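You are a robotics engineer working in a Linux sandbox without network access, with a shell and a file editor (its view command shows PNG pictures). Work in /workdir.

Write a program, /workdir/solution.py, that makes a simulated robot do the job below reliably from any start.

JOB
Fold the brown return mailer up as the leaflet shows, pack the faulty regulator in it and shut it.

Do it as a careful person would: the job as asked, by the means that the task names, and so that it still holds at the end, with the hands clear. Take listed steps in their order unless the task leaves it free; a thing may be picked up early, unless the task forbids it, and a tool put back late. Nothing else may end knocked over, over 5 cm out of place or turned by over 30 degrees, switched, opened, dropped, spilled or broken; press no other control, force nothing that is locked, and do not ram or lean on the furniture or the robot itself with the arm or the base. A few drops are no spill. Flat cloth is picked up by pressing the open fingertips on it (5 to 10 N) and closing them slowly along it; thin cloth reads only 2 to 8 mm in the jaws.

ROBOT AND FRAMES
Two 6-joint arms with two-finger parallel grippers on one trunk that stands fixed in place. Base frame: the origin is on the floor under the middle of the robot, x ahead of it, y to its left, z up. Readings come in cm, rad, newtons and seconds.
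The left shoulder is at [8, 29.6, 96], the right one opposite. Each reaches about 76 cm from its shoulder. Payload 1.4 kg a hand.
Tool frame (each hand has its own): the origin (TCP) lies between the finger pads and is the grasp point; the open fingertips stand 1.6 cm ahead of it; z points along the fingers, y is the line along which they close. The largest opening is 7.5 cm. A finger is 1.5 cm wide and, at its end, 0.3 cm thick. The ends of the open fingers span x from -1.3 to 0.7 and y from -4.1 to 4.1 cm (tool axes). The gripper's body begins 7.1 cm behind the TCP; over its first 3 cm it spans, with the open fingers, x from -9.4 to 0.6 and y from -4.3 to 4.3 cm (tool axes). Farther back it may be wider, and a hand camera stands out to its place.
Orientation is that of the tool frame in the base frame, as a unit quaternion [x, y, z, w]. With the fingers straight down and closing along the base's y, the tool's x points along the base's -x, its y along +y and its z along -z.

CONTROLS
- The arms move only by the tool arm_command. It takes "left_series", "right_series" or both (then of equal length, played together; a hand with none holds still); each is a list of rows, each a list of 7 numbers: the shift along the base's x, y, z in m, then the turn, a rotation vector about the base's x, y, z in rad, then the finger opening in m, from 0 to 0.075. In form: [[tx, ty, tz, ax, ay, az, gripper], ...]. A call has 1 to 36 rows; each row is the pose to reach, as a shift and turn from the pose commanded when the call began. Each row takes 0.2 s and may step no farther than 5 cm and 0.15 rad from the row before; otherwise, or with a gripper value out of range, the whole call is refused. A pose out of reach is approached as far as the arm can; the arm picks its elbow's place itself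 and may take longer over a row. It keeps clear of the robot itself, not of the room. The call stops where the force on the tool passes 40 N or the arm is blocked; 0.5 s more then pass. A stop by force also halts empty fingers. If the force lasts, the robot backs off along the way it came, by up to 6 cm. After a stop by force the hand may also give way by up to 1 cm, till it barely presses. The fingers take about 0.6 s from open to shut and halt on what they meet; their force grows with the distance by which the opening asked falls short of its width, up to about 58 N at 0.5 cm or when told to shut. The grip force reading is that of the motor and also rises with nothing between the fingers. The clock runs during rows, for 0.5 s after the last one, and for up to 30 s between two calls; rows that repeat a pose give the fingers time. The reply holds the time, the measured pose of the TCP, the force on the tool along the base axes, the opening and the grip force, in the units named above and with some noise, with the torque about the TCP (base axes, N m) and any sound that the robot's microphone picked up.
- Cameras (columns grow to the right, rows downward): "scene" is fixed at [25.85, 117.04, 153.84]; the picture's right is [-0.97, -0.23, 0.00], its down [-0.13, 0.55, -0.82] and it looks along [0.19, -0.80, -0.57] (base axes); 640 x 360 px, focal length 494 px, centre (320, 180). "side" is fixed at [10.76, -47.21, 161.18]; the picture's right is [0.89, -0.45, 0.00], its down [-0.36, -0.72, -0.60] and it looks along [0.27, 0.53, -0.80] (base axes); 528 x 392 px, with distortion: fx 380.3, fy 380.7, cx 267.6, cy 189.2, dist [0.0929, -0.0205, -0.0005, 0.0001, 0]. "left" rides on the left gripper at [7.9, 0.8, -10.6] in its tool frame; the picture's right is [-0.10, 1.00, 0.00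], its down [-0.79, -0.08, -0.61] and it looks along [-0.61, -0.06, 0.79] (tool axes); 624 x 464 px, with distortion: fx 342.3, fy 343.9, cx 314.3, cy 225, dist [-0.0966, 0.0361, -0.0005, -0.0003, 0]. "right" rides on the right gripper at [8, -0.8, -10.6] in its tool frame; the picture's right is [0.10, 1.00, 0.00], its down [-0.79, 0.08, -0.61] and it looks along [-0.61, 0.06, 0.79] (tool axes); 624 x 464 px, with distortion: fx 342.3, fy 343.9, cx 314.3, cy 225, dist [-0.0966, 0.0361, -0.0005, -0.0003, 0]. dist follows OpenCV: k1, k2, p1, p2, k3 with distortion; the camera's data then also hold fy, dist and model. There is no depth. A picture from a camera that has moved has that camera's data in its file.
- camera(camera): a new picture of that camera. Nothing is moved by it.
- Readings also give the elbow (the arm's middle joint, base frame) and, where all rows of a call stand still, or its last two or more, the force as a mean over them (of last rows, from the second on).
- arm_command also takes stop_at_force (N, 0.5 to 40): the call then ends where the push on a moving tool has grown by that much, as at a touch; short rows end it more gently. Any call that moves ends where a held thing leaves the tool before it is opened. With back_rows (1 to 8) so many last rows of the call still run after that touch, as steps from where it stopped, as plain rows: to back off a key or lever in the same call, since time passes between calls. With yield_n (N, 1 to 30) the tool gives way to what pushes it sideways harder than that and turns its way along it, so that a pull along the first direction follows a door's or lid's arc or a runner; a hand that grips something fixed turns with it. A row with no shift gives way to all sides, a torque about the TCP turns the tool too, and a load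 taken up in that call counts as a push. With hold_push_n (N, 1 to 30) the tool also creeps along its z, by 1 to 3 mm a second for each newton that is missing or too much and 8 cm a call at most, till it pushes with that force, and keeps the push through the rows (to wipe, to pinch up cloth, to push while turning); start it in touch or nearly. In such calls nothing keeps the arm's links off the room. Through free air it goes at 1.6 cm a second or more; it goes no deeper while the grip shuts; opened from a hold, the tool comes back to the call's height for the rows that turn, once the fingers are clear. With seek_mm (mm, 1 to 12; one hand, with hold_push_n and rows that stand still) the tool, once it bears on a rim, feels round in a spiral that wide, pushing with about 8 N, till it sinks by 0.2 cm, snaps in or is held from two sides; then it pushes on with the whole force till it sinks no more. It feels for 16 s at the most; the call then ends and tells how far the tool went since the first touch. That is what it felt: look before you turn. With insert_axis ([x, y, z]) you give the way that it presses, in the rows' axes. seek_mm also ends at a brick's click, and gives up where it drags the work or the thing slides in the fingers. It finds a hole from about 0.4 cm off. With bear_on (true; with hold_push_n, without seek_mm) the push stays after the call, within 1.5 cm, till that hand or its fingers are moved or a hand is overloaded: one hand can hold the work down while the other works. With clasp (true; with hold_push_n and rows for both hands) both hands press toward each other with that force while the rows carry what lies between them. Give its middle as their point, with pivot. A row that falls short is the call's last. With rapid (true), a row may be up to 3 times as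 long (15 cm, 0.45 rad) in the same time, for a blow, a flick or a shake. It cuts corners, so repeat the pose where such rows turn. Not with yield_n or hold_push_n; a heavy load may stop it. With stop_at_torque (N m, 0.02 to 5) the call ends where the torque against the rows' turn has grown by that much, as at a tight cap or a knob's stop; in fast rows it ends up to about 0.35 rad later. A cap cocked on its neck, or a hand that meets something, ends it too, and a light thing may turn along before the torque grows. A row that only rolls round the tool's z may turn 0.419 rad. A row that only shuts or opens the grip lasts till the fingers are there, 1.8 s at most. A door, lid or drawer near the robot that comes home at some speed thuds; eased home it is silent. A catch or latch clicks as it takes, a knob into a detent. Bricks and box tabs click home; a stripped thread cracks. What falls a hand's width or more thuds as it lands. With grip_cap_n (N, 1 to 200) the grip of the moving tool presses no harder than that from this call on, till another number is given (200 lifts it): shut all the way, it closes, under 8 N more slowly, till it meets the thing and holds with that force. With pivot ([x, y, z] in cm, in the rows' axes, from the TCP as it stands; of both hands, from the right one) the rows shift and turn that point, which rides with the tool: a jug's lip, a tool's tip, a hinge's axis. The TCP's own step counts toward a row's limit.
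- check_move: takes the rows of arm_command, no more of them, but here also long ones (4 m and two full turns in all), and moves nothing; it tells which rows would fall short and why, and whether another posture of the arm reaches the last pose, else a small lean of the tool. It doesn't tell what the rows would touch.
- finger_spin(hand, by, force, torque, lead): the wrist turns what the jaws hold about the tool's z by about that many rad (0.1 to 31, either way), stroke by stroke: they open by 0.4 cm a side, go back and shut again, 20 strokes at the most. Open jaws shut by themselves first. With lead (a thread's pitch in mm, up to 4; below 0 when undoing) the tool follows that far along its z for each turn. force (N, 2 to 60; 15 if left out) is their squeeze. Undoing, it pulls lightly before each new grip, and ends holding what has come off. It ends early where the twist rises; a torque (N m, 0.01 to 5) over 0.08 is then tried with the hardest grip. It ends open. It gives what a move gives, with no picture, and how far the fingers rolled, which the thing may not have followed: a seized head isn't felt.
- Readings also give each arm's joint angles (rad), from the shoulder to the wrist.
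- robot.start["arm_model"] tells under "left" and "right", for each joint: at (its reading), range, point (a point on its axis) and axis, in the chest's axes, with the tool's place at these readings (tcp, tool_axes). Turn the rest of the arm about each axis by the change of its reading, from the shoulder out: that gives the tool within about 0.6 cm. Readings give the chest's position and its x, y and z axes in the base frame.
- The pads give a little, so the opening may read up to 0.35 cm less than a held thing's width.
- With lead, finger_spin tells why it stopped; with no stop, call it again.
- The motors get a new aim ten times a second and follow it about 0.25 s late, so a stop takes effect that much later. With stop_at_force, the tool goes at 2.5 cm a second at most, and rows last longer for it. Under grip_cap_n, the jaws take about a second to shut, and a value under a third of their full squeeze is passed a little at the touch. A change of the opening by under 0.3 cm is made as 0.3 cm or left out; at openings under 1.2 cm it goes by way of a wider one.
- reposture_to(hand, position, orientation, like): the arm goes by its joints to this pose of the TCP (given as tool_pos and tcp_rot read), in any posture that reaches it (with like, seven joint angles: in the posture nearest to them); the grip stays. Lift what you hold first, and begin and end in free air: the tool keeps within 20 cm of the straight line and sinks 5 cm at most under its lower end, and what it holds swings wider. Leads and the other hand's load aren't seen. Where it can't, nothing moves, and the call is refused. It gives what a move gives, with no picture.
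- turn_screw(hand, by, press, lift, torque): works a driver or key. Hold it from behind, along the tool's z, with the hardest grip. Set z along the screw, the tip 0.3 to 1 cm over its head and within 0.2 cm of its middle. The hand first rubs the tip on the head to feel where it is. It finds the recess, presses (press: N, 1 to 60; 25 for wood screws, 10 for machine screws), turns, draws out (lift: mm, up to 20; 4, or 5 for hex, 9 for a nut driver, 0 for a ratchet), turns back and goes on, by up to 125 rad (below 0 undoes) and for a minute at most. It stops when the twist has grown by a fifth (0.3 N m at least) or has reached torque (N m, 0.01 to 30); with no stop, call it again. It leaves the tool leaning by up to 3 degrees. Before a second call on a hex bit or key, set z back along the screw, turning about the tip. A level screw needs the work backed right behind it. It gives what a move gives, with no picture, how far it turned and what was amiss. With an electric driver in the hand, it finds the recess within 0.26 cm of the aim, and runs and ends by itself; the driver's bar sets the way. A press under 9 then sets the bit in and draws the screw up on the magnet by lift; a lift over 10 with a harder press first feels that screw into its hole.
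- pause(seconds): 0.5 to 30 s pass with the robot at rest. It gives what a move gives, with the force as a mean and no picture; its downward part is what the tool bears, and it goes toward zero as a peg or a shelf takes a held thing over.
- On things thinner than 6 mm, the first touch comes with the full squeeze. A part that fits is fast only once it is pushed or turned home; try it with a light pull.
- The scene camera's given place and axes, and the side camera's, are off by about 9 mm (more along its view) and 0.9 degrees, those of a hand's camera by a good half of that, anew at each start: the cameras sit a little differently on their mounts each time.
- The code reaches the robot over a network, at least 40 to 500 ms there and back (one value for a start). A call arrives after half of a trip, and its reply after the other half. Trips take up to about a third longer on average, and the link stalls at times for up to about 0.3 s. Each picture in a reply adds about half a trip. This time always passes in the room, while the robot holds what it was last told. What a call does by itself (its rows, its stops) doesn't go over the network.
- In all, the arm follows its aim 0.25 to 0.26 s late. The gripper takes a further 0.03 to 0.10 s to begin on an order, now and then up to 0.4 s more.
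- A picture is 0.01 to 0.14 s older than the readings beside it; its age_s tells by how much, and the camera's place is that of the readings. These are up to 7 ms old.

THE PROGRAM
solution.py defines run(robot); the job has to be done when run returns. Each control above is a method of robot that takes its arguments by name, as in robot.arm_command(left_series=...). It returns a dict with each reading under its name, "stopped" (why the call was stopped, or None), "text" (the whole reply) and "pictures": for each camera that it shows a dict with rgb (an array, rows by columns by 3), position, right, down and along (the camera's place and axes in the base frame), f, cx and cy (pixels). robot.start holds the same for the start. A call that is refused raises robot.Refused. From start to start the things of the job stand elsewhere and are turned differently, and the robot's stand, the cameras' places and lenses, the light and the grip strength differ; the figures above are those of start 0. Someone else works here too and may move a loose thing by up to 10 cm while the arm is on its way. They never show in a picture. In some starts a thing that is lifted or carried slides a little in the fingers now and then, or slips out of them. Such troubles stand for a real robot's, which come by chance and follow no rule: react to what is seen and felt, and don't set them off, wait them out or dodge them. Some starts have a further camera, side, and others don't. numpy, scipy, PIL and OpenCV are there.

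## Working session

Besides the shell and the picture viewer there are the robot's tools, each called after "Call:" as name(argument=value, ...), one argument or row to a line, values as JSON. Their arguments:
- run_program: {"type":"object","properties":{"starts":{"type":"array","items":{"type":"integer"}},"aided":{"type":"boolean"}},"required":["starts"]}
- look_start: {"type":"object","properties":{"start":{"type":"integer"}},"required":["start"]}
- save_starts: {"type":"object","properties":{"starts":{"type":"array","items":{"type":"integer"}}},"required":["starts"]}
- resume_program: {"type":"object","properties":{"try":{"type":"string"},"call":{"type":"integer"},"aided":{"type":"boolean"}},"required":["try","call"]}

Start 0 reads:
clock: 0.0
left_tool_pos: [31.0, 24.48, 98.21]
left_tcp_rot: [0.002, 1.0, -0.004, 0.001]
left_contact_force: [0.3, 0.4, -1.4]
left_moment: [-0.02, 0.01, -0.02]
left_width: 7.5
left_grip_force: 0.0
left_joint angles: [0.182, 0.099, 0.0, 1.712, 1.326, 1.564, 0.176]
left_elbow: [10.58, 29.21, 122.31]
right_tool_pos: [30.37, -39.03, 99.43]
right_tcp_rot: [0.003, 1.0, -0.004, 0.0]
right_contact_force: [1.0, -0.8, 0.0]
right_moment: [-0.03, 0.0, -0.01]
right_width: 7.5
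right_grip_force: 0.1
right_joint angles: [-0.302, 0.11, 0.0, 1.653, 1.377, 1.578, -0.295]
right_elbow: [10.69, -31.5, 122.2]
chest position: [0.01, 0.02, 96.0]
chest axes: [[1.0, 0.0, 0.0], [0.0, 1.0, 0.0], [0.0, 0.0, 1.0]]
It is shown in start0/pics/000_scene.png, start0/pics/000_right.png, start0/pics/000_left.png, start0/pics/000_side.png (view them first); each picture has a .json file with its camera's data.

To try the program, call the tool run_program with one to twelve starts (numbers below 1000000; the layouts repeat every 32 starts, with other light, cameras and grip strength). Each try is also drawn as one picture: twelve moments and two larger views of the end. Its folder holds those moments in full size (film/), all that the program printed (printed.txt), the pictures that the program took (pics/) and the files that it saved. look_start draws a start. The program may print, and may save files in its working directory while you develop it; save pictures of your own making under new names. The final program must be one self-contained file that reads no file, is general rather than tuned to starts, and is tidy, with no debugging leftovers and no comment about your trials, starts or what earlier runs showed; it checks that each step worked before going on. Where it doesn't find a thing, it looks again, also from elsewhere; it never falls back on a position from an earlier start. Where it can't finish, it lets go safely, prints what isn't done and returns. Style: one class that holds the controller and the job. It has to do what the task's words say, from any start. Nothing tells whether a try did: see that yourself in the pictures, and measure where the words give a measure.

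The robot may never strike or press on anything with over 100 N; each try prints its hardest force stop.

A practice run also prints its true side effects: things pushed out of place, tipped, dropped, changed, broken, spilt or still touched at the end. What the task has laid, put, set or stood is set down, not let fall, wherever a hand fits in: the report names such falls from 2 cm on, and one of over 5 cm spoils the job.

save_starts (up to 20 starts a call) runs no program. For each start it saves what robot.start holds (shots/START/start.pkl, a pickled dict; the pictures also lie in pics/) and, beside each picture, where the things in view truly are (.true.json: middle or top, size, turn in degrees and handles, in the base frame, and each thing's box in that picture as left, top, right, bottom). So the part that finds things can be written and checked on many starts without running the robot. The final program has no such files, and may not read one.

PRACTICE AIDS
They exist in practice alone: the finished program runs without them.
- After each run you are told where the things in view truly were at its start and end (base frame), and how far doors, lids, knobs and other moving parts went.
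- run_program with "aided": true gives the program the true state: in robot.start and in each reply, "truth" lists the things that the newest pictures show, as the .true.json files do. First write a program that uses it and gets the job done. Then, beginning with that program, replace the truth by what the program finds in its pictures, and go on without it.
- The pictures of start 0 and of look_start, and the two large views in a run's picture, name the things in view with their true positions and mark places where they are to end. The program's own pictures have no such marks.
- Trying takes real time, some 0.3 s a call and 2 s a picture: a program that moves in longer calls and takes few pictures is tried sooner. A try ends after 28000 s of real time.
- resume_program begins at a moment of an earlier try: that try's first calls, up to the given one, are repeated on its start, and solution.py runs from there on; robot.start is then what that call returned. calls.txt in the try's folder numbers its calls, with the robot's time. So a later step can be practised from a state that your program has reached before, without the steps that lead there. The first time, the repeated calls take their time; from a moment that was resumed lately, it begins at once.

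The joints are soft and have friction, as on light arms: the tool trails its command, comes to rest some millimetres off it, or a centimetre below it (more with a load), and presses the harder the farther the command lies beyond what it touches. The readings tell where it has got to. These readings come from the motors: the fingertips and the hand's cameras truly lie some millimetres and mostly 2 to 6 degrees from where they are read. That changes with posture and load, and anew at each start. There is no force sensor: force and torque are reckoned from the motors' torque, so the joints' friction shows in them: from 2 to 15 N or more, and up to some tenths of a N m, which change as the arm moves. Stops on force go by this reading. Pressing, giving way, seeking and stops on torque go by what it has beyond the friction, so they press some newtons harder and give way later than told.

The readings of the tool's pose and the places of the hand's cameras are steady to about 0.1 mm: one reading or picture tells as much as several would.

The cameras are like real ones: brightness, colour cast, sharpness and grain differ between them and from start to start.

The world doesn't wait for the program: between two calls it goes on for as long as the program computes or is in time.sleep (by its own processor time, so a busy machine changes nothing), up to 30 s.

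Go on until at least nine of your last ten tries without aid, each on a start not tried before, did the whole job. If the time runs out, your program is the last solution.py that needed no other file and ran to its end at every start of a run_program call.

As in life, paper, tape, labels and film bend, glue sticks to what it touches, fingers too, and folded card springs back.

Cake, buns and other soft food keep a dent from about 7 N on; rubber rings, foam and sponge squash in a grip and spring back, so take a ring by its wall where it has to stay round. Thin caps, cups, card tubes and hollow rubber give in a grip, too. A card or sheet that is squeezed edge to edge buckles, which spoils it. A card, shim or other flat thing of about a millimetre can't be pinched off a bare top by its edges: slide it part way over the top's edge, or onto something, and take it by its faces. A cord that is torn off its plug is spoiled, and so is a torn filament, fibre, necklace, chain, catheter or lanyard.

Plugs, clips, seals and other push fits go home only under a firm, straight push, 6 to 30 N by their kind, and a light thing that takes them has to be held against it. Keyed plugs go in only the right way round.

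```bash
cd /workdir; ls -laR . | head -60; cat start0/pics/*.json; nproc; free -g; python3 -V; pip list 2>/dev/null | head -50
```

```text
.:
total 16
drwxr-xr-x  4 agent agent 4096 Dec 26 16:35 .
drwxr-xr-x 22 root  root  4096 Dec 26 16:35 ..
drwxr-xr-x  2 agent agent 4096 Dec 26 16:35 pics
drwxr-xr-x  3 agent agent 4096 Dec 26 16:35 start0

./pics:
total 8
drwxr-xr-x 2 agent agent 4096 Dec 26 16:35 .
drwxr-xr-x 4 agent agent 4096 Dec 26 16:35 ..

./start0:
total 12
drwxr-xr-x 3 agent agent 4096 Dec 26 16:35 .
drwxr-xr-x 4 agent agent 4096 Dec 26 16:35 ..
drwxr-xr-x 2 agent agent 4096 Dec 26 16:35 pics

./start0/pics:
total 1292
drwxr-xr-x 2 agent agent   4096 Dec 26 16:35 .
drwxr-xr-x 3 agent agent   4096 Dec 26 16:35 ..
-rw-r--r-- 1 agent agent    277 Jan  1  1970 000_left.json
-rw-r--r-- 1 agent agent 346949 Jan  1  1970 000_left.png
-rw-r--r-- 1 agent agent    276 Jan  1  1970 000_right.json
-rw-r--r-- 1 agent agent 292799 Jan  1  1970 000_right.png
-rw-r--r-- 1 agent agent    197 Jan  1  1970 000_scene.json
-rw-r--r-- 1 agent agent 337806 Jan  1  1970 000_scene.png
-rw-r--r-- 1 agent agent    276 Jan  1  1970 000_side.json
-rw-r--r-- 1 agent agent 315232 Jan  1  1970 000_side.png
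{"position": [23.05, 25.42, 108.8], "right": [0.1017, 0.9948, -0.0083], "down": [0.7868, -0.0753, 0.6125], "along": [0.6087, -0.0688, -0.7904], "f": 342.3, "cx": 314.3, "cy": 225.0, "fy": 343.9, "dist": [-0.0966, 0.0361, -0.0005, -0.0003, 0], "model": "radial", "age_s": 0.025}{"position": [22.39, -39.73, 109.99], "right": [-0.0919, 0.9958, -0.0076], "down": [0.7879, 0.0774, 0.6111], "along": [0.609, 0.0501, -0.7916], "f": 342.3, "cx": 314.3, "cy": 225.0, "fy": 343.9, "dist": [-0.0966, 0.0361, -0.0005, -0.0003, 0], "model": "radial", "age_s": 0.03}{"position": [25.85, 117.04, 153.84], "right": [-0.9737, -0.2278, 0.0], "down": [-0.1293, 0.5528, -0.8232], "along": [0.1875, -0.8015, -0.5678], "f": 494.5, "cx": 320.0, "cy": 180.0, "age_s": 0.08}{"position": [10.76, -47.21, 161.18], "right": [0.8942, -0.4477, 0.0], "down": [-0.3592, -0.7174, -0.5969], "along": [0.2672, 0.5337, -0.8023], "f": 380.3, "cx": 267.6, "cy": 189.2, "fy": 380.7, "dist": [0.0929, -0.0205, -0.0005, 0.0001, 0], "model": "radial", "age_s": 0.067}2
               total        used        free      shared  buff/cache   available
Mem:               3           0           3           0           0           3
Swap:              0           0           0
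Python 3.13.15
```

View /workdir/start0/pics/000_scene.png

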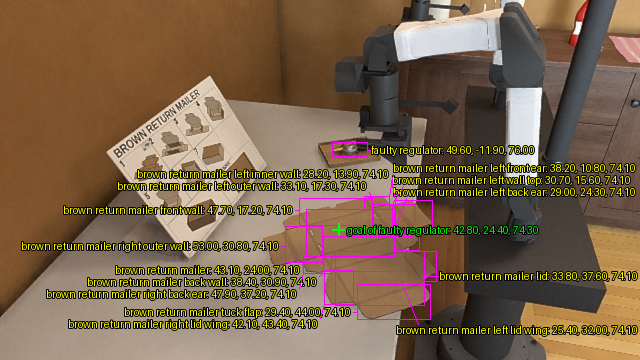

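View /workdir/start0/pics/000_right.png

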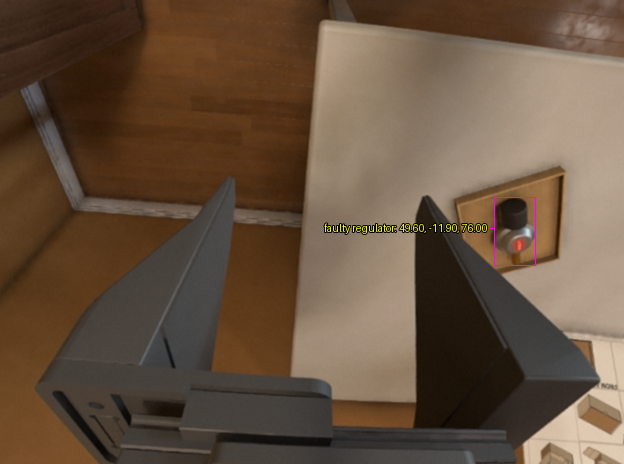

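View /workdir/start0/pics/000_left.png

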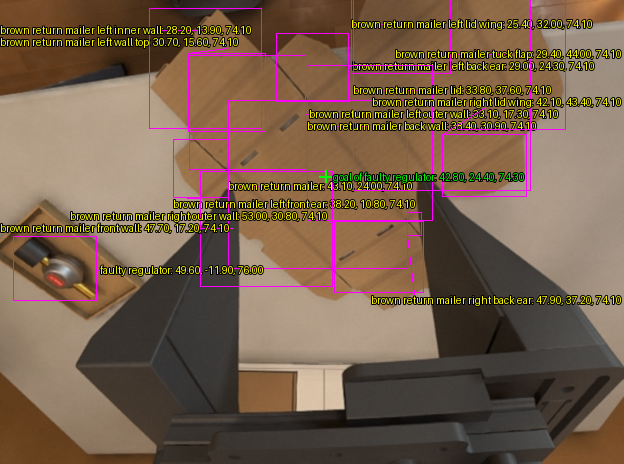

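View /workdir/start0/pics/000_side.png

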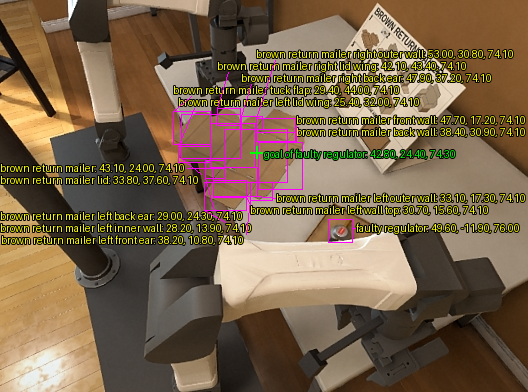

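Call:
save_starts(
  starts=[0,1,2,3,4,5,6,7,8,9,10,11,12,13,14,15,16,17,18,19],
)

```text
shots/0: start.pkl, pics/000_scene.true.json, pics/000_right.true.json, pics/000_left.true.json, pics/000_side.true.json
shots/1: start.pkl, pics/000_scene.true.json, pics/000_right.true.json, pics/000_left.true.json, pics/000_side.true.json
shots/2: start.pkl, pics/000_scene.true.json, pics/000_right.true.json, pics/000_left.true.json, pics/000_side.true.json
shots/3: start.pkl, pics/000_scene.true.json, pics/000_right.true.json, pics/000_left.true.json, pics/000_side.true.json
shots/4: start.pkl, pics/000_scene.true.json, pics/000_right.true.json, pics/000_left.true.json, pics/000_side.true.json
shots/5: start.pkl, pics/000_scene.true.json, pics/000_right.true.json, pics/000_left.true.json, pics/000_side.true.json
shots/6: start.pkl, pics/000_scene.true.json, pics/000_right.true.json, pics/000_left.true.json, pics/000_side.true.json
shots/7: start.pkl, pics/000_scene.true.json, pics/000_right.true.json, pics/000_left.true.json, pics/000_side.true.json
shots/8: start.pkl, pics/000_scene.true.json, pics/000_right.true.json, pics/000_left.true.json, pics/000_side.true.json
shots/9: start.pkl, pics/000_scene.true.json, pics/000_right.true.json, pics/000_left.true.json, pics/000_side.true.json
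shots/10: start.pkl, pics/000_scene.true.json, pics/000_right.true.json, pics/000_left.true.json, pics/000_side.true.json
shots/11: start.pkl, pics/000_scene.true.json, pics/000_right.true.json, pics/000_left.true.json, pics/000_side.true.json
shots/12: start.pkl, pics/000_scene.true.json, pics/000_right.true.json, pics/000_left.true.json, pics/000_side.true.json
shots/13: start.pkl, pics/000_scene.true.json, pics/000_right.true.json, pics/000_left.true.json, pics/000_side.true.json
shots/14: start.pkl, pics/000_scene.true.json, pics/000_right.true.json, pics/000_left.true.json, pics/000_side.true.json
shots/15: start.pkl, pics/000_scene.true.json, pics/000_right.true.json, pics/000_left.true.json, pics/000_side.true.json
shots/16: start.pkl, pics/000_scene.true.json, pics/000_right.true.json, pics/000_left.true.json, pics/000_side.true.json
shots/17: start.pkl, pics/000_scene.true.json, pics/000_right.true.json, pics/000_left.true.json, pics/000_side.true.json
shots/18: start.pkl, pics/000_scene.true.json, pics/000_right.true.json, pics/000_left.true.json, pics/000_side.true.json
shots/19: start.pkl, pics/000_scene.true.json, pics/000_right.true.json, pics/000_left.true.json, pics/000_side.true.json
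```

```bash
cd /workdir; ls -R shots | head -40; python3 -c "
import numpy, scipy, cv2, PIL; print(numpy.__version__, scipy.__version__, cv2.__version__, PIL.__version__)
import importlib
for m in ['matplotlib','mujoco','torch','sklearn','skimage','numba']:
    try: importlib.import_module(m); print(m,'ok')
    except Exception as e: print(m,'no')
"; which gcc g++ cc clang
```

```text
shots:
0
1
10
11
12
13
14
15
16
17
18
19
2
3
4
5
6
7
8
9

shots/0:
pics
start.pkl

shots/0/pics:
000_left.json
000_left.png
000_left.true.json
000_right.json
000_right.png
000_right.true.json
000_scene.json
000_scene.png
000_scene.true.json
000_side.json
000_side.png
000_side.true.json

2.3.5 1.16.1 4.12.0 12.3.0
matplotlib no
mujoco ok
torch no
sklearn no
skimage no
numba nowhich: no gcc in (/usr/local/sbin:/usr/local/bin:/usr/sbin:/usr/bin:/sbin:/bin)
which: no g++ in (/usr/local/sbin:/usr/local/bin:/usr/sbin:/usr/bin:/sbin:/bin)
which: no cc in (/usr/local/sbin:/usr/local/bin:/usr/sbin:/usr/bin:/sbin:/bin)
which: no clang in (/usr/local/sbin:/usr/local/bin:/usr/sbin:/usr/bin:/sbin:/bin)
```

Call:
save_starts(
  starts=[20,21,22,23,24,25,26,27,28,29,30,31],
)

```text
shots/20: start.pkl, pics/000_scene.true.json, pics/000_right.true.json, pics/000_left.true.json, pics/000_side.true.json
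shots/21: start.pkl, pics/000_scene.true.json, pics/000_right.true.json, pics/000_left.true.json, pics/000_side.true.json
shots/22: start.pkl, pics/000_scene.true.json, pics/000_right.true.json, pics/000_left.true.json, pics/000_side.true.json
shots/23: start.pkl, pics/000_scene.true.json, pics/000_right.true.json, pics/000_left.true.json, pics/000_side.true.json
shots/24: start.pkl, pics/000_scene.true.json, pics/000_right.true.json, pics/000_left.true.json, pics/000_side.true.json
shots/25: start.pkl, pics/000_scene.true.json, pics/000_right.true.json, pics/000_left.true.json, pics/000_side.true.json
shots/26: start.pkl, pics/000_scene.true.json, pics/000_right.true.json, pics/000_left.true.json, pics/000_side.true.json
shots/27: start.pkl, pics/000_scene.true.json, pics/000_right.true.json, pics/000_left.true.json, pics/000_side.true.json
shots/28: start.pkl, pics/000_scene.true.json, pics/000_right.true.json, pics/000_left.true.json, pics/000_side.true.json
shots/29: start.pkl, pics/000_scene.true.json, pics/000_right.true.json, pics/000_left.true.json, pics/000_side.true.json
shots/30: start.pkl, pics/000_scene.true.json, pics/000_right.true.json, pics/000_left.true.json, pics/000_side.true.json
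shots/31: start.pkl, pics/000_scene.true.json, pics/000_right.true.json, pics/000_left.true.json, pics/000_side.true.json
```

```bash
cd /workdir; cat shots/0/pics/000_scene.true.json; echo; python3 -c "
import pickle
d=pickle.load(open('shots/0/start.pkl','rb'))
for k,v in d.items():
    if k=='pictures':
        for c,p in v.items(): print(c,{a:(b if a!='rgb' else b.shape) for a,b in p.items()})
    else: print(k,':',v)
"
```

```text
{"time_s": 0.0, "things": [{"name": "brown return mailer", "centre": [43.1, 24.0, 74.1], "size": [18.6, 11.3, 0.3], "yaw": 34.0, "tilt": 0, "foot_top_z": [74.0, 74.3], "box": [306, 209, 394, 256]}, {"name": "faulty regulator", "centre": [49.6, -11.9, 76.0], "size": [10.8, 5.2, 3.2], "yaw": -152.0, "tilt": 0, "foot_top_z": [74.4, 77.6], "box": [332, 142, 367, 156]}, {"name": "brown return mailer inside", "top": [42.8, 24.4, 74.3], "size": [14.2, 8.6], "yaw": 34.0}, {"name": "brown return mailer left back ear", "centre": [29.0, 24.3, 74.1], "handles": [[27.6, 22.9, 74.1]], "moves": "turns", "axis": [-0.56, 0.83, 0.0], "pivot": [30.9, 25.9, 74.1], "now": 0.0, "shut_open": [90.0, 0.0], "box": [393, 232, 419, 250]}, {"name": "brown return mailer left outer wall", "centre": [33.1, 17.3, 74.1], "moves": "turns", "axis": [-0.56, 0.83, 0.0], "pivot": [35.3, 18.8, 74.1], "now": -0.0, "shut_open": [90.0, 0.0], "box": [373, 204, 413, 236]}, {"name": "brown return mailer left lid wing", "centre": [25.4, 32.0, 74.1], "handles": [[23.3, 32.1, 74.1]], "moves": "turns", "axis": [-0.56, 0.83, 0.0], "pivot": [27.1, 32.9, 74.1], "now": 0.0, "shut_open": [90.0, 0.0], "box": [401, 251, 436, 281]}, {"name": "brown return mailer back wall", "centre": [38.4, 30.9, 74.1], "moves": "turns", "axis": [0.83, 0.56, 0.0], "pivot": [39.9, 28.7, 74.1], "now": -0.0, "shut_open":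 [90.0, 0.0], "box": [323, 236, 403, 271]}, {"name": "brown return mailer left wall top", "centre": [30.7, 15.6, 74.1], "moves": "turns", "axis": [-0.56, 0.83, 0.0], "pivot": [31.0, 15.8, 74.1], "now": 0.0, "shut_open": [90.0, 0.0], "box": [392, 204, 415, 230]}, {"name": "brown return mailer left inner wall", "centre": [28.2, 13.9, 74.1], "handles": [[26.7, 12.9, 74.1]], "moves": "turns", "axis": [-0.56, 0.83, 0.0], "pivot": [30.4, 15.4, 74.1], "now": 0.0, "shut_open": [90.0, 0.0], "box": [395, 200, 432, 229]}, {"name": "brown return mailer lid", "centre": [33.8, 37.6, 74.1], "moves": "turns", "axis": [0.83, 0.56, 0.0], "pivot": [36.9, 33.1, 74.1], "now": -0.0, "shut_open": [90.0, 0.0], "box": [335, 251, 424, 305]}, {"name": "brown return mailer left front ear", "centre": [38.2, 10.8, 74.1], "handles": [[36.3, 10.0, 74.1]], "moves": "turns", "axis": [-0.56, 0.83, 0.0], "pivot": [40.3, 12.0, 74.1], "now": -0.0, "shut_open": [90.0, 0.0], "box": [364, 196, 389, 209]}, {"name": "brown return mailer front wall", "centre": [47.7, 17.2, 74.1], "moves": "turns", "axis": [-0.83, -0.56, 0.0], "pivot": [46.2, 19.4, 74.1], "now": 0.0, "shut_open": [90.0, 0.0], "box": [299, 198, 372, 225]}, {"name": "brown return mailer tuck flap", "centre": [29.4, 44.0, 74.1], "handles": [[28.6, 45.3, 74.1]], "moves": "turns", "axis": [0.83, 0.56, 0.0], "pivot": [30.7, 42.1, 74.1], "now": -0.0, "shut_open": [90.0, 0.0], "box": [357, 284, 430, 319]}, {"name": "brown return mailer right back ear", "centre": [47.9, 37.2, 74.1], "handles": [[49.8, 38.0, 74.1]], "moves": "turns", "axis": [0.56, -0.83, 0.0], "pivot": [45.8, 36.0, 74.1], "now": 0.0, "shut_open": [90.0, 0.0], "box": [303, 256, 331, 273]}, {"name": "brown return mailer right lid wing", "centre": [42.1, 43.4, 74.1], "handles": [[42.8, 45.4, 74.1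]], "moves": "turns", "axis": [0.56, -0.83, 0.0], "pivot": [40.7, 42.1, 74.1], "now": 0.0, "shut_open": [90.0, 0.0], "box": [324, 270, 353, 304]}, {"name": "brown return mailer right outer wall", "centre": [53.0, 30.8, 74.1], "moves": "turns", "axis": [0.56, -0.83, 0.0], "pivot": [50.8, 29.3, 74.1], "now": -0.0, "shut_open": [90.0, 0.0], "box": [285, 226, 322, 262]}]}
stopped : None
text : clock: 0.0
left_tool_pos: [31.0, 24.48, 98.21]
left_tcp_rot: [0.002, 1.0, -0.004, 0.001]
left_contact_force: [0.3, 0.4, -1.4]
left_moment: [-0.02, 0.01, -0.02]
left_width: 7.5
left_grip_force: 0.0
left_joint angles: [0.182, 0.099, 0.0, 1.712, 1.326, 1.564, 0.176]
left_elbow: [10.58, 29.21, 122.31]
right_tool_pos: [30.37, -39.03, 99.43]
right_tcp_rot: [0.003, 1.0, -0.004, 0.0]
right_contact_force: [1.0, -0.8, 0.0]
right_moment: [-0.03, 0.0, -0.01]
right_width: 7.5
right_grip_force: 0.1
right_joint angles: [-0.302, 0.11, 0.0, 1.653, 1.377, 1.578, -0.295]
right_elbow: [10.69, -31.5, 122.2]
chest position: [0.01, 0.02, 96.0]
chest axes: [[1.0, 0.0, 0.0], [0.0, 1.0, 0.0], [0.0, 0.0, 1.0]]
clock : 0.0
left_tool_pos : [31.0, 24.48, 98.21]
left_tcp_rot : [0.002, 1.0, -0.004, 0.001]
left_contact_force : [0.3, 0.4, -1.4]
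left_moment : [-0.02, 0.01, -0.02]
left_width : 7.5
left_grip_force : 0.0
left_joint angles : [0.182, 0.099, 0.0, 1.712, 1.326, 1.564, 0.176]
left_elbow : [10.58, 29.21, 122.31]
right_tool_pos : [30.37, -39.03, 99.43]
right_tcp_rot : [0.003, 1.0, -0.004, 0.0]
right_contact_force : [1.0, -0.8, 0.0]
right_moment : [-0.03, 0.0, -0.01]
right_width : 7.5
right_grip_force : 0.1
right_joint angles : [-0.302, 0.11, 0.0, 1.653, 1.377, 1.578, -0.295]
right_elbow : [10.69, -31.5, 122.2]
chest position : [0.01, 0.02, 96.0]
chest axes : [[1.0, 0.0, 0.0], [0.0, 1.0, 0.0], [0.0, 0.0, 1.0]]
scene {'position': array([ 25.85, 117.04, 153.84]), 'right': array([-0.9737, -0.2278,  0.    ]), 'down': array([-0.1293,  0.5528, -0.8232]), 'along': array([ 0.1875, -0.8015, -0.5678]), 'f': 494.5, 'cx': 320.0, 'cy': 180.0, 'age_s': 0.08, 'rgb': (360, 640, 3)}
right {'position': array([ 22.39, -39.73, 109.99]), 'right': array([-0.0919,  0.9958, -0.0076]), 'down': array([0.7879, 0.0774, 0.6111]), 'along': array([ 0.609 ,  0.0501, -0.7916]), 'f': 342.3, 'cx': 314.3, 'cy': 225.0, 'fy': 343.9, 'dist': array([-0.0966,  0.0361, -0.0005, -0.0003,  0.    ]), 'model': 'radial', 'age_s': 0.03, 'rgb': (464, 624, 3)}
left {'position': array([ 23.05,  25.42, 108.8 ]), 'right': array([ 0.1017,  0.9948, -0.0083]), 'down': array([ 0.7868, -0.0753,  0.6125]), 'along': array([ 0.6087, -0.0688, -0.7904]), 'f': 342.3, 'cx': 314.3, 'cy': 225.0, 'fy': 343.9, 'dist': array([-0.0966,  0.0361, -0.0005, -0.0003,  0.    ]), 'model': 'radial', 'age_s': 0.025, 'rgb': (464, 624, 3)}
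side {'position': array([ 10.76, -47.21, 161.18]), 'right': array([ 0.8942, -0.4477,  0.    ]), 'down': array([-0.3592, -0.7174, -0.5969]), 'along': array([ 0.2672,  0.5337, -0.8023]), 'f': 380.3, 'cx': 267.6, 'cy': 189.2, 'fy': 380.7, 'dist': array([ 0.0929, -0.0205, -0.0005,  0.0001,  0.    ]), 'model': 'radial', 'age_s': 0.067, 'rgb': (392, 528, 3)}
arm_model : {'left': {'at': [0.18134, 0.10001, 0.0, 1.71234, 1.32697, 1.56347, 0.17715], 'range': [[-2.58309, 3.01942], [-1.53589, 2.05949], [0.0, 0.0], [0.03491, 3.05433], [-1.53589, 1.53589], [0.03491, 3.10669], [-2.05949, 2.05949]], 'point': [[6.0, 30.0, -4.09], [7.97, 29.64, 0.0], [7.97, 29.64, 0.0], [10.56, 29.16, 26.27], [35.37, 24.61, 26.23], [39.27, 23.9, 18.84], [35.39, 24.58, 15.3]], 'axis': [[0.0, 0.0, -1.0], [0.1804, 0.9836, 0.0], [0.0, 0.0, 0.0], [0.1804, 0.9836, 0.0], [0.1804, 0.9836, 0.0], [0.9836, -0.1804, 0.0022], [-0.0009, 0.0075, 1.0]], 'slides': [False, False, False, False, False, False, False], 'tcp': [31.0, 24.5, 2.2], 'tool_axes': [[-1.0, 0.0043, -0.0009], [0.0043, 1.0, -0.0075], [0.0009, -0.0075, -1.0]]}, 'right': {'at': [-0.30142, 0.11013, 0.0, 1.65248, 1.37654, 1.57725, -0.29566], 'range': [[-2.58309, 3.01942], [-1.53589, 2.05949], [0.0, 0.0], [0.03491, 3.05433], [-1.53589, 1.53589], [0.03491, 3.10669], [-2.05949, 2.05949]], 'point': [[6.0, -30.0, -4.09], [7.91, -30.59, 0.0], [7.91, -30.59, 0.0], [10.68, -31.45, 26.24], [34.74, -38.93, 27.46], [38.53, -40.11, 20.07], [34.76, -38.96, 16.53]], 'axis': [[0.0, 0.0, 1.0], [0.2968, 0.9549, 0.0], [0.0, 0.0, 0.0], [0.2968, 0.9549, 0.0], [0.2968, 0.9549, 0.0], [-0.9549, 0.2968, -0.0025], [0.0005, -0.0069, -1.0]], 'slides': [False, False, False, False, False, False, False], 'tcp': [30.37, -39.03, 3.43], 'tool_axes': [[-1.0, 0.0057, -0.0005], [0.0057, 1.0, -0.0069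], [0.0005, -0.0069, -1.0]]}}
```

View /workdir/shots/0/pics/000_left.png

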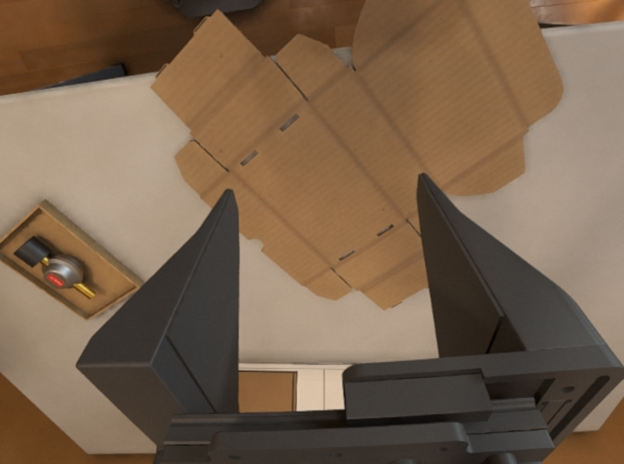

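View /workdir/shots/0/pics/000_scene.png

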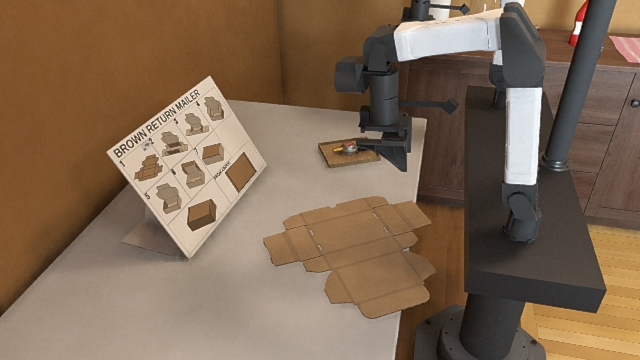

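```bash
cd /workdir; mkdir -p dev; cat > dev/overview.py <<'E'
import json,glob,pickle,numpy as np
from PIL import Image, ImageDraw
for s in range(32):
    th={}
    for f in glob.glob(f'shots/{s}/pics/*.true.json'):
        for t in json.load(open(f))['things']: th[t['name']]=t
    d=pickle.load(open(f'shots/{s}/start.pkl','rb'))
    m=th['brown return mailer']; r=th.get('faulty regulator')
    others=[k for k in th if not k.startswith('brown return mailer') and k!='faulty regulator']
    print(s,m['centre'],m['size'],m['yaw'],'| reg',r and (r['centre'],r['size'],r['yaw']),list(d['pictures']),d['pictures']['scene']['position'],d['chest position'],others,len(th))
for cam in ['scene']:
  for k in range(2):
    im=Image.new('RGB',(480*4,270*4))
    for i in range(16):
        s=k*16+i
        a=Image.open(f'shots/{s}/pics/000_{cam}.png').resize((480,270))
        ImageDraw.Draw(a).text((4,4),str(s),fill='yellow')
        im.paste(a,(i%4*480,i//4*270))
    im.save(f'dev/ov_{cam}{k}.png')
E
python3 dev/overview.py
```

```text
0 [43.1, 24.0, 74.1] [18.6, 11.3, 0.3] 34.0 | reg ([49.6, -11.9, 76.0], [10.8, 5.2, 3.2], -152.0) ['scene', 'right', 'left', 'side'] [ 25.85 117.04 153.84] [0.01, 0.02, 96.0] [] 16
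1 [46.9, 2.6, 74.1] [18.6, 11.3, 0.3] -99.0 | reg ([52.4, -25.3, 76.0], [10.8, 5.2, 3.2], 57.0) ['scene', 'right', 'left', 'side'] [ 34.44  46.56 159.29] [-0.02, -0.01, 96.0] [] 16
2 [40.7, 15.7, 74.1] [18.6, 11.3, 0.3] -67.0 | reg ([46.0, -15.9, 76.0], [10.8, 5.2, 3.2], 87.0) ['scene', 'right', 'left', 'side'] [-22.51 -70.95 175.42] [-0.01, -0.02, 96.0] [] 16
3 [47.6, 12.7, 74.1] [18.6, 11.3, 0.3] -100.0 | reg ([58.3, -19.7, 76.0], [10.8, 5.2, 3.2], 89.0) ['scene', 'right', 'left', 'side'] [ 15.87  63.31 139.72] [0.01, -0.01, 95.99] [] 16
4 [41.2, 6.1, 74.1] [18.6, 11.3, 0.3] 28.0 | reg ([38.2, -22.0, 76.0], [10.8, 5.2, 3.2], -94.0) ['scene', 'right', 'left', 'side'] [ 61.64 -57.79 144.15] [0.01, -0.01, 96.0] ['regulator tray'] 16
5 [49.9, 13.5, 74.1] [18.6, 11.3, 0.3] 62.0 | reg ([49.7, -15.7, 76.0], [10.8, 5.2, 3.2], 0.0) ['scene', 'right', 'left', 'side'] [  9.45 -46.74 164.46] [-0.0, 0.01, 96.03] [] 16
6 [41.0, 11.3, 74.1] [18.6, 11.3, 0.3] -53.0 | reg ([44.3, -23.3, 76.0], [10.8, 5.2, 3.2], 34.0) ['scene', 'right', 'left', 'side'] [  3.42  70.3  184.93] [-0.0, -0.0, 95.98] [] 16
7 [46.5, 20.9, 74.1] [18.6, 11.3, 0.3] -17.0 | reg ([52.2, -13.7, 76.0], [10.8, 5.2, 3.2], 155.0) ['scene', 'right', 'left', 'side'] [ 24.8  106.04 165.32] [0.0, 0.0, 95.99] [] 16
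8 [53.7, 15.4, 74.1] [18.6, 11.3, 0.3] 26.0 | reg ([60.4, -29.6, 76.0], [10.8, 5.2, 3.2], -99.0) ['scene', 'right', 'left', 'side'] [ 26.54  93.96 177.03] [-0.0, 0.01, 96.0] ['regulator tray'] 16
9 [48.3, 3.3, 74.1] [18.6, 11.3, 0.3] -52.0 | reg ([40.3, -33.1, 76.0], [10.8, 5.2, 3.2], -159.0) ['scene', 'right', 'left', 'side'] [ 25.39  65.68 143.97] [-0.0, -0.01, 96.0] ['regulator tray'] 16
10 [33.7, 23.0, 74.1] [18.6, 11.3, 0.3] -105.0 | reg ([50.1, -14.2, 76.0], [10.8, 5.2, 3.2], 149.0) ['scene', 'right', 'left', 'side'] [ 36.78 -66.35 152.4 ] [-0.01, 0.01, 95.98] [] 16
11 [45.9, 22.5, 74.1] [18.6, 11.3, 0.3] -142.0 | reg ([48.7, -15.6, 76.0], [10.8, 5.2, 3.2], 88.0) ['scene', 'right', 'left', 'side'] [  7.93 -33.2  165.33] [-0.01, -0.02, 96.01] ['regulator tray'] 16
12 [49.6, 24.8, 74.1] [18.6, 11.3, 0.3] -58.0 | reg ([53.1, -13.1, 76.0], [10.8, 5.2, 3.2], 22.0) ['scene', 'right', 'left', 'side'] [ 26.87 -63.96 153.84] [-0.0, -0.0, 96.01] [] 16
13 [38.5, 23.9, 74.1] [18.6, 11.3, 0.3] -32.0 | reg ([43.9, -10.5, 76.0], [10.8, 5.2, 3.2], 131.0) ['scene', 'right', 'left', 'side'] [  0.19  65.05 147.37] [0.01, 0.02, 96.0] ['regulator tray'] 16
14 [37.8, 19.0, 74.1] [18.6, 11.3, 0.3] -108.0 | reg ([43.5, -23.0, 76.0], [10.8, 5.2, 3.2], 97.0) ['scene', 'right', 'left', 'side'] [ 16.42 106.05 149.48] [-0.0, 0.0, 96.0] [] 16
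15 [49.6, 32.7, 74.1] [18.6, 11.3, 0.3] 50.0 | reg ([50.5, -6.0, 76.0], [10.8, 5.2, 3.2], 151.0) ['scene', 'right', 'left', 'side'] [  0.29 144.68 181.25] [-0.0, -0.0, 96.01] [] 16
16 [53.6, 27.3, 74.1] [18.6, 11.3, 0.3] 164.0 | reg ([50.9, -16.2, 76.0], [10.8, 5.2, 3.2], 31.0) ['scene', 'right', 'left', 'side'] [ 15.25 -37.06 172.48] [-0.01, -0.0, 95.99] ['regulator tray'] 8
17 [40.9, 6.8, 74.1] [18.6, 11.3, 0.3] -77.0 | reg ([54.7, -33.8, 76.0], [10.8, 5.2, 3.2], 29.0) ['scene', 'right', 'left', 'side'] [ 30.55 -66.71 165.21] [0.01, -0.02, 96.0] ['regulator tray'] 9
18 [42.5, 12.3, 74.1] [18.6, 11.3, 0.3] -110.0 | reg ([53.0, -15.9, 76.0], [10.8, 5.2, 3.2], 98.0) ['scene', 'right', 'left', 'side'] [  2.31  95.47 156.51] [-0.0, 0.0, 96.0] [] 16
19 [49.5, 19.9, 74.1] [18.6, 11.3, 0.3] -32.0 | reg ([53.4, -25.6, 76.0], [10.8, 5.2, 3.2], -50.0) ['scene', 'right', 'left', 'side'] [ -3.43 -48.28 193.08] [-0.0, 0.01, 96.0] ['regulator tray'] 15
20 [46.5, 22.1, 74.1] [18.6, 11.3, 0.3] -34.0 | reg ([60.0, -11.6, 76.0], [10.8, 5.2, 3.2], 126.0) ['scene', 'right', 'left', 'side'] [ 29.2   73.14 152.02] [-0.01, -0.0, 96.01] [] 16
21 [44.0, 16.5, 74.1] [18.6, 11.3, 0.3] -2.0 | reg ([47.3, -27.8, 76.0], [10.8, 5.2, 3.2], 5.0) ['scene', 'right', 'left', 'side'] [ 51.26  69.59 155.33] [0.01, -0.01, 95.99] ['regulator tray'] 16
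22 [39.6, 12.2, 74.1] [18.6, 11.3, 0.3] -113.0 | reg ([41.7, -22.3, 76.0], [10.8, 5.2, 3.2], 58.0) ['scene', 'right', 'left', 'side'] [  0.83  93.64 149.7 ] [-0.0, -0.0, 96.01] [] 16
23 [49.2, 24.4, 74.1] [18.6, 11.3, 0.3] -77.0 | reg ([58.2, -8.5, 76.0], [10.8, 5.2, 3.2], -45.0) ['scene', 'right', 'left', 'side'] [ 31.49  66.67 154.75] [-0.0, -0.01, 96.01] [] 16
24 [42.0, 11.0, 74.1] [18.6, 11.3, 0.3] 20.0 | reg ([52.4, -23.4, 76.0], [10.8, 5.2, 3.2], -29.0) ['scene', 'right', 'left', 'side'] [ 28.13  68.86 143.71] [0.01, 0.01, 96.01] [] 16
25 [48.5, 21.3, 74.1] [18.6, 11.3, 0.3] -103.0 | reg ([56.1, -15.0, 76.0], [10.8, 5.2, 3.2], 99.0) ['scene', 'right', 'left', 'side'] [  5.56 110.77 208.47] [0.0, -0.02, 95.99] [] 16
26 [46.7, 18.0, 74.1] [18.6, 11.3, 0.3] -68.0 | reg ([52.5, -20.9, 76.0], [10.8, 5.2, 3.2], 174.0) ['scene', 'right', 'left', 'side'] [ 33.12  74.73 140.51] [-0.02, -0.01, 95.98] [] 16
27 [46.3, 26.2, 74.1] [18.6, 11.3, 0.3] -112.0 | reg ([52.9, -12.2, 76.0], [10.8, 5.2, 3.2], -161.0) ['scene', 'right', 'left', 'side'] [ 32.31 -50.83 162.42] [0.01, 0.0, 95.99] [] 16
28 [39.4, 5.6, 74.1] [18.6, 11.3, 0.3] -80.0 | reg ([51.8, -25.6, 76.0], [10.8, 5.2, 3.2], 40.0) ['scene', 'right', 'left', 'side'] [ -32.01 -109.85  202.91] [-0.01, -0.0, 96.0] ['regulator tray'] 9
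29 [39.6, 9.9, 74.1] [18.6, 11.3, 0.3] -59.0 | reg ([42.8, -28.1, 76.0], [10.8, 5.2, 3.2], -89.0) ['scene', 'right', 'left', 'side'] [ 32.25  64.73 147.39] [-0.02, -0.01, 96.01] ['regulator tray'] 16
30 [49.3, 27.9, 74.1] [18.6, 11.3, 0.3] -58.0 | reg ([56.7, -11.7, 76.0], [10.8, 5.2, 3.2], -88.0) ['scene', 'right', 'left', 'side'] [ 37.47  88.19 138.46] [0.0, -0.01, 96.0] [] 16
31 [46.9, 12.7, 74.1] [18.6, 11.3, 0.3] -75.0 | reg ([40.1, -25.2, 76.0], [10.8, 5.2, 3.2], 173.0) ['scene', 'right', 'left', 'side'] [ 15.2  102.06 156.14] [-0.0, 0.01, 96.01] ['regulator tray'] 16
```

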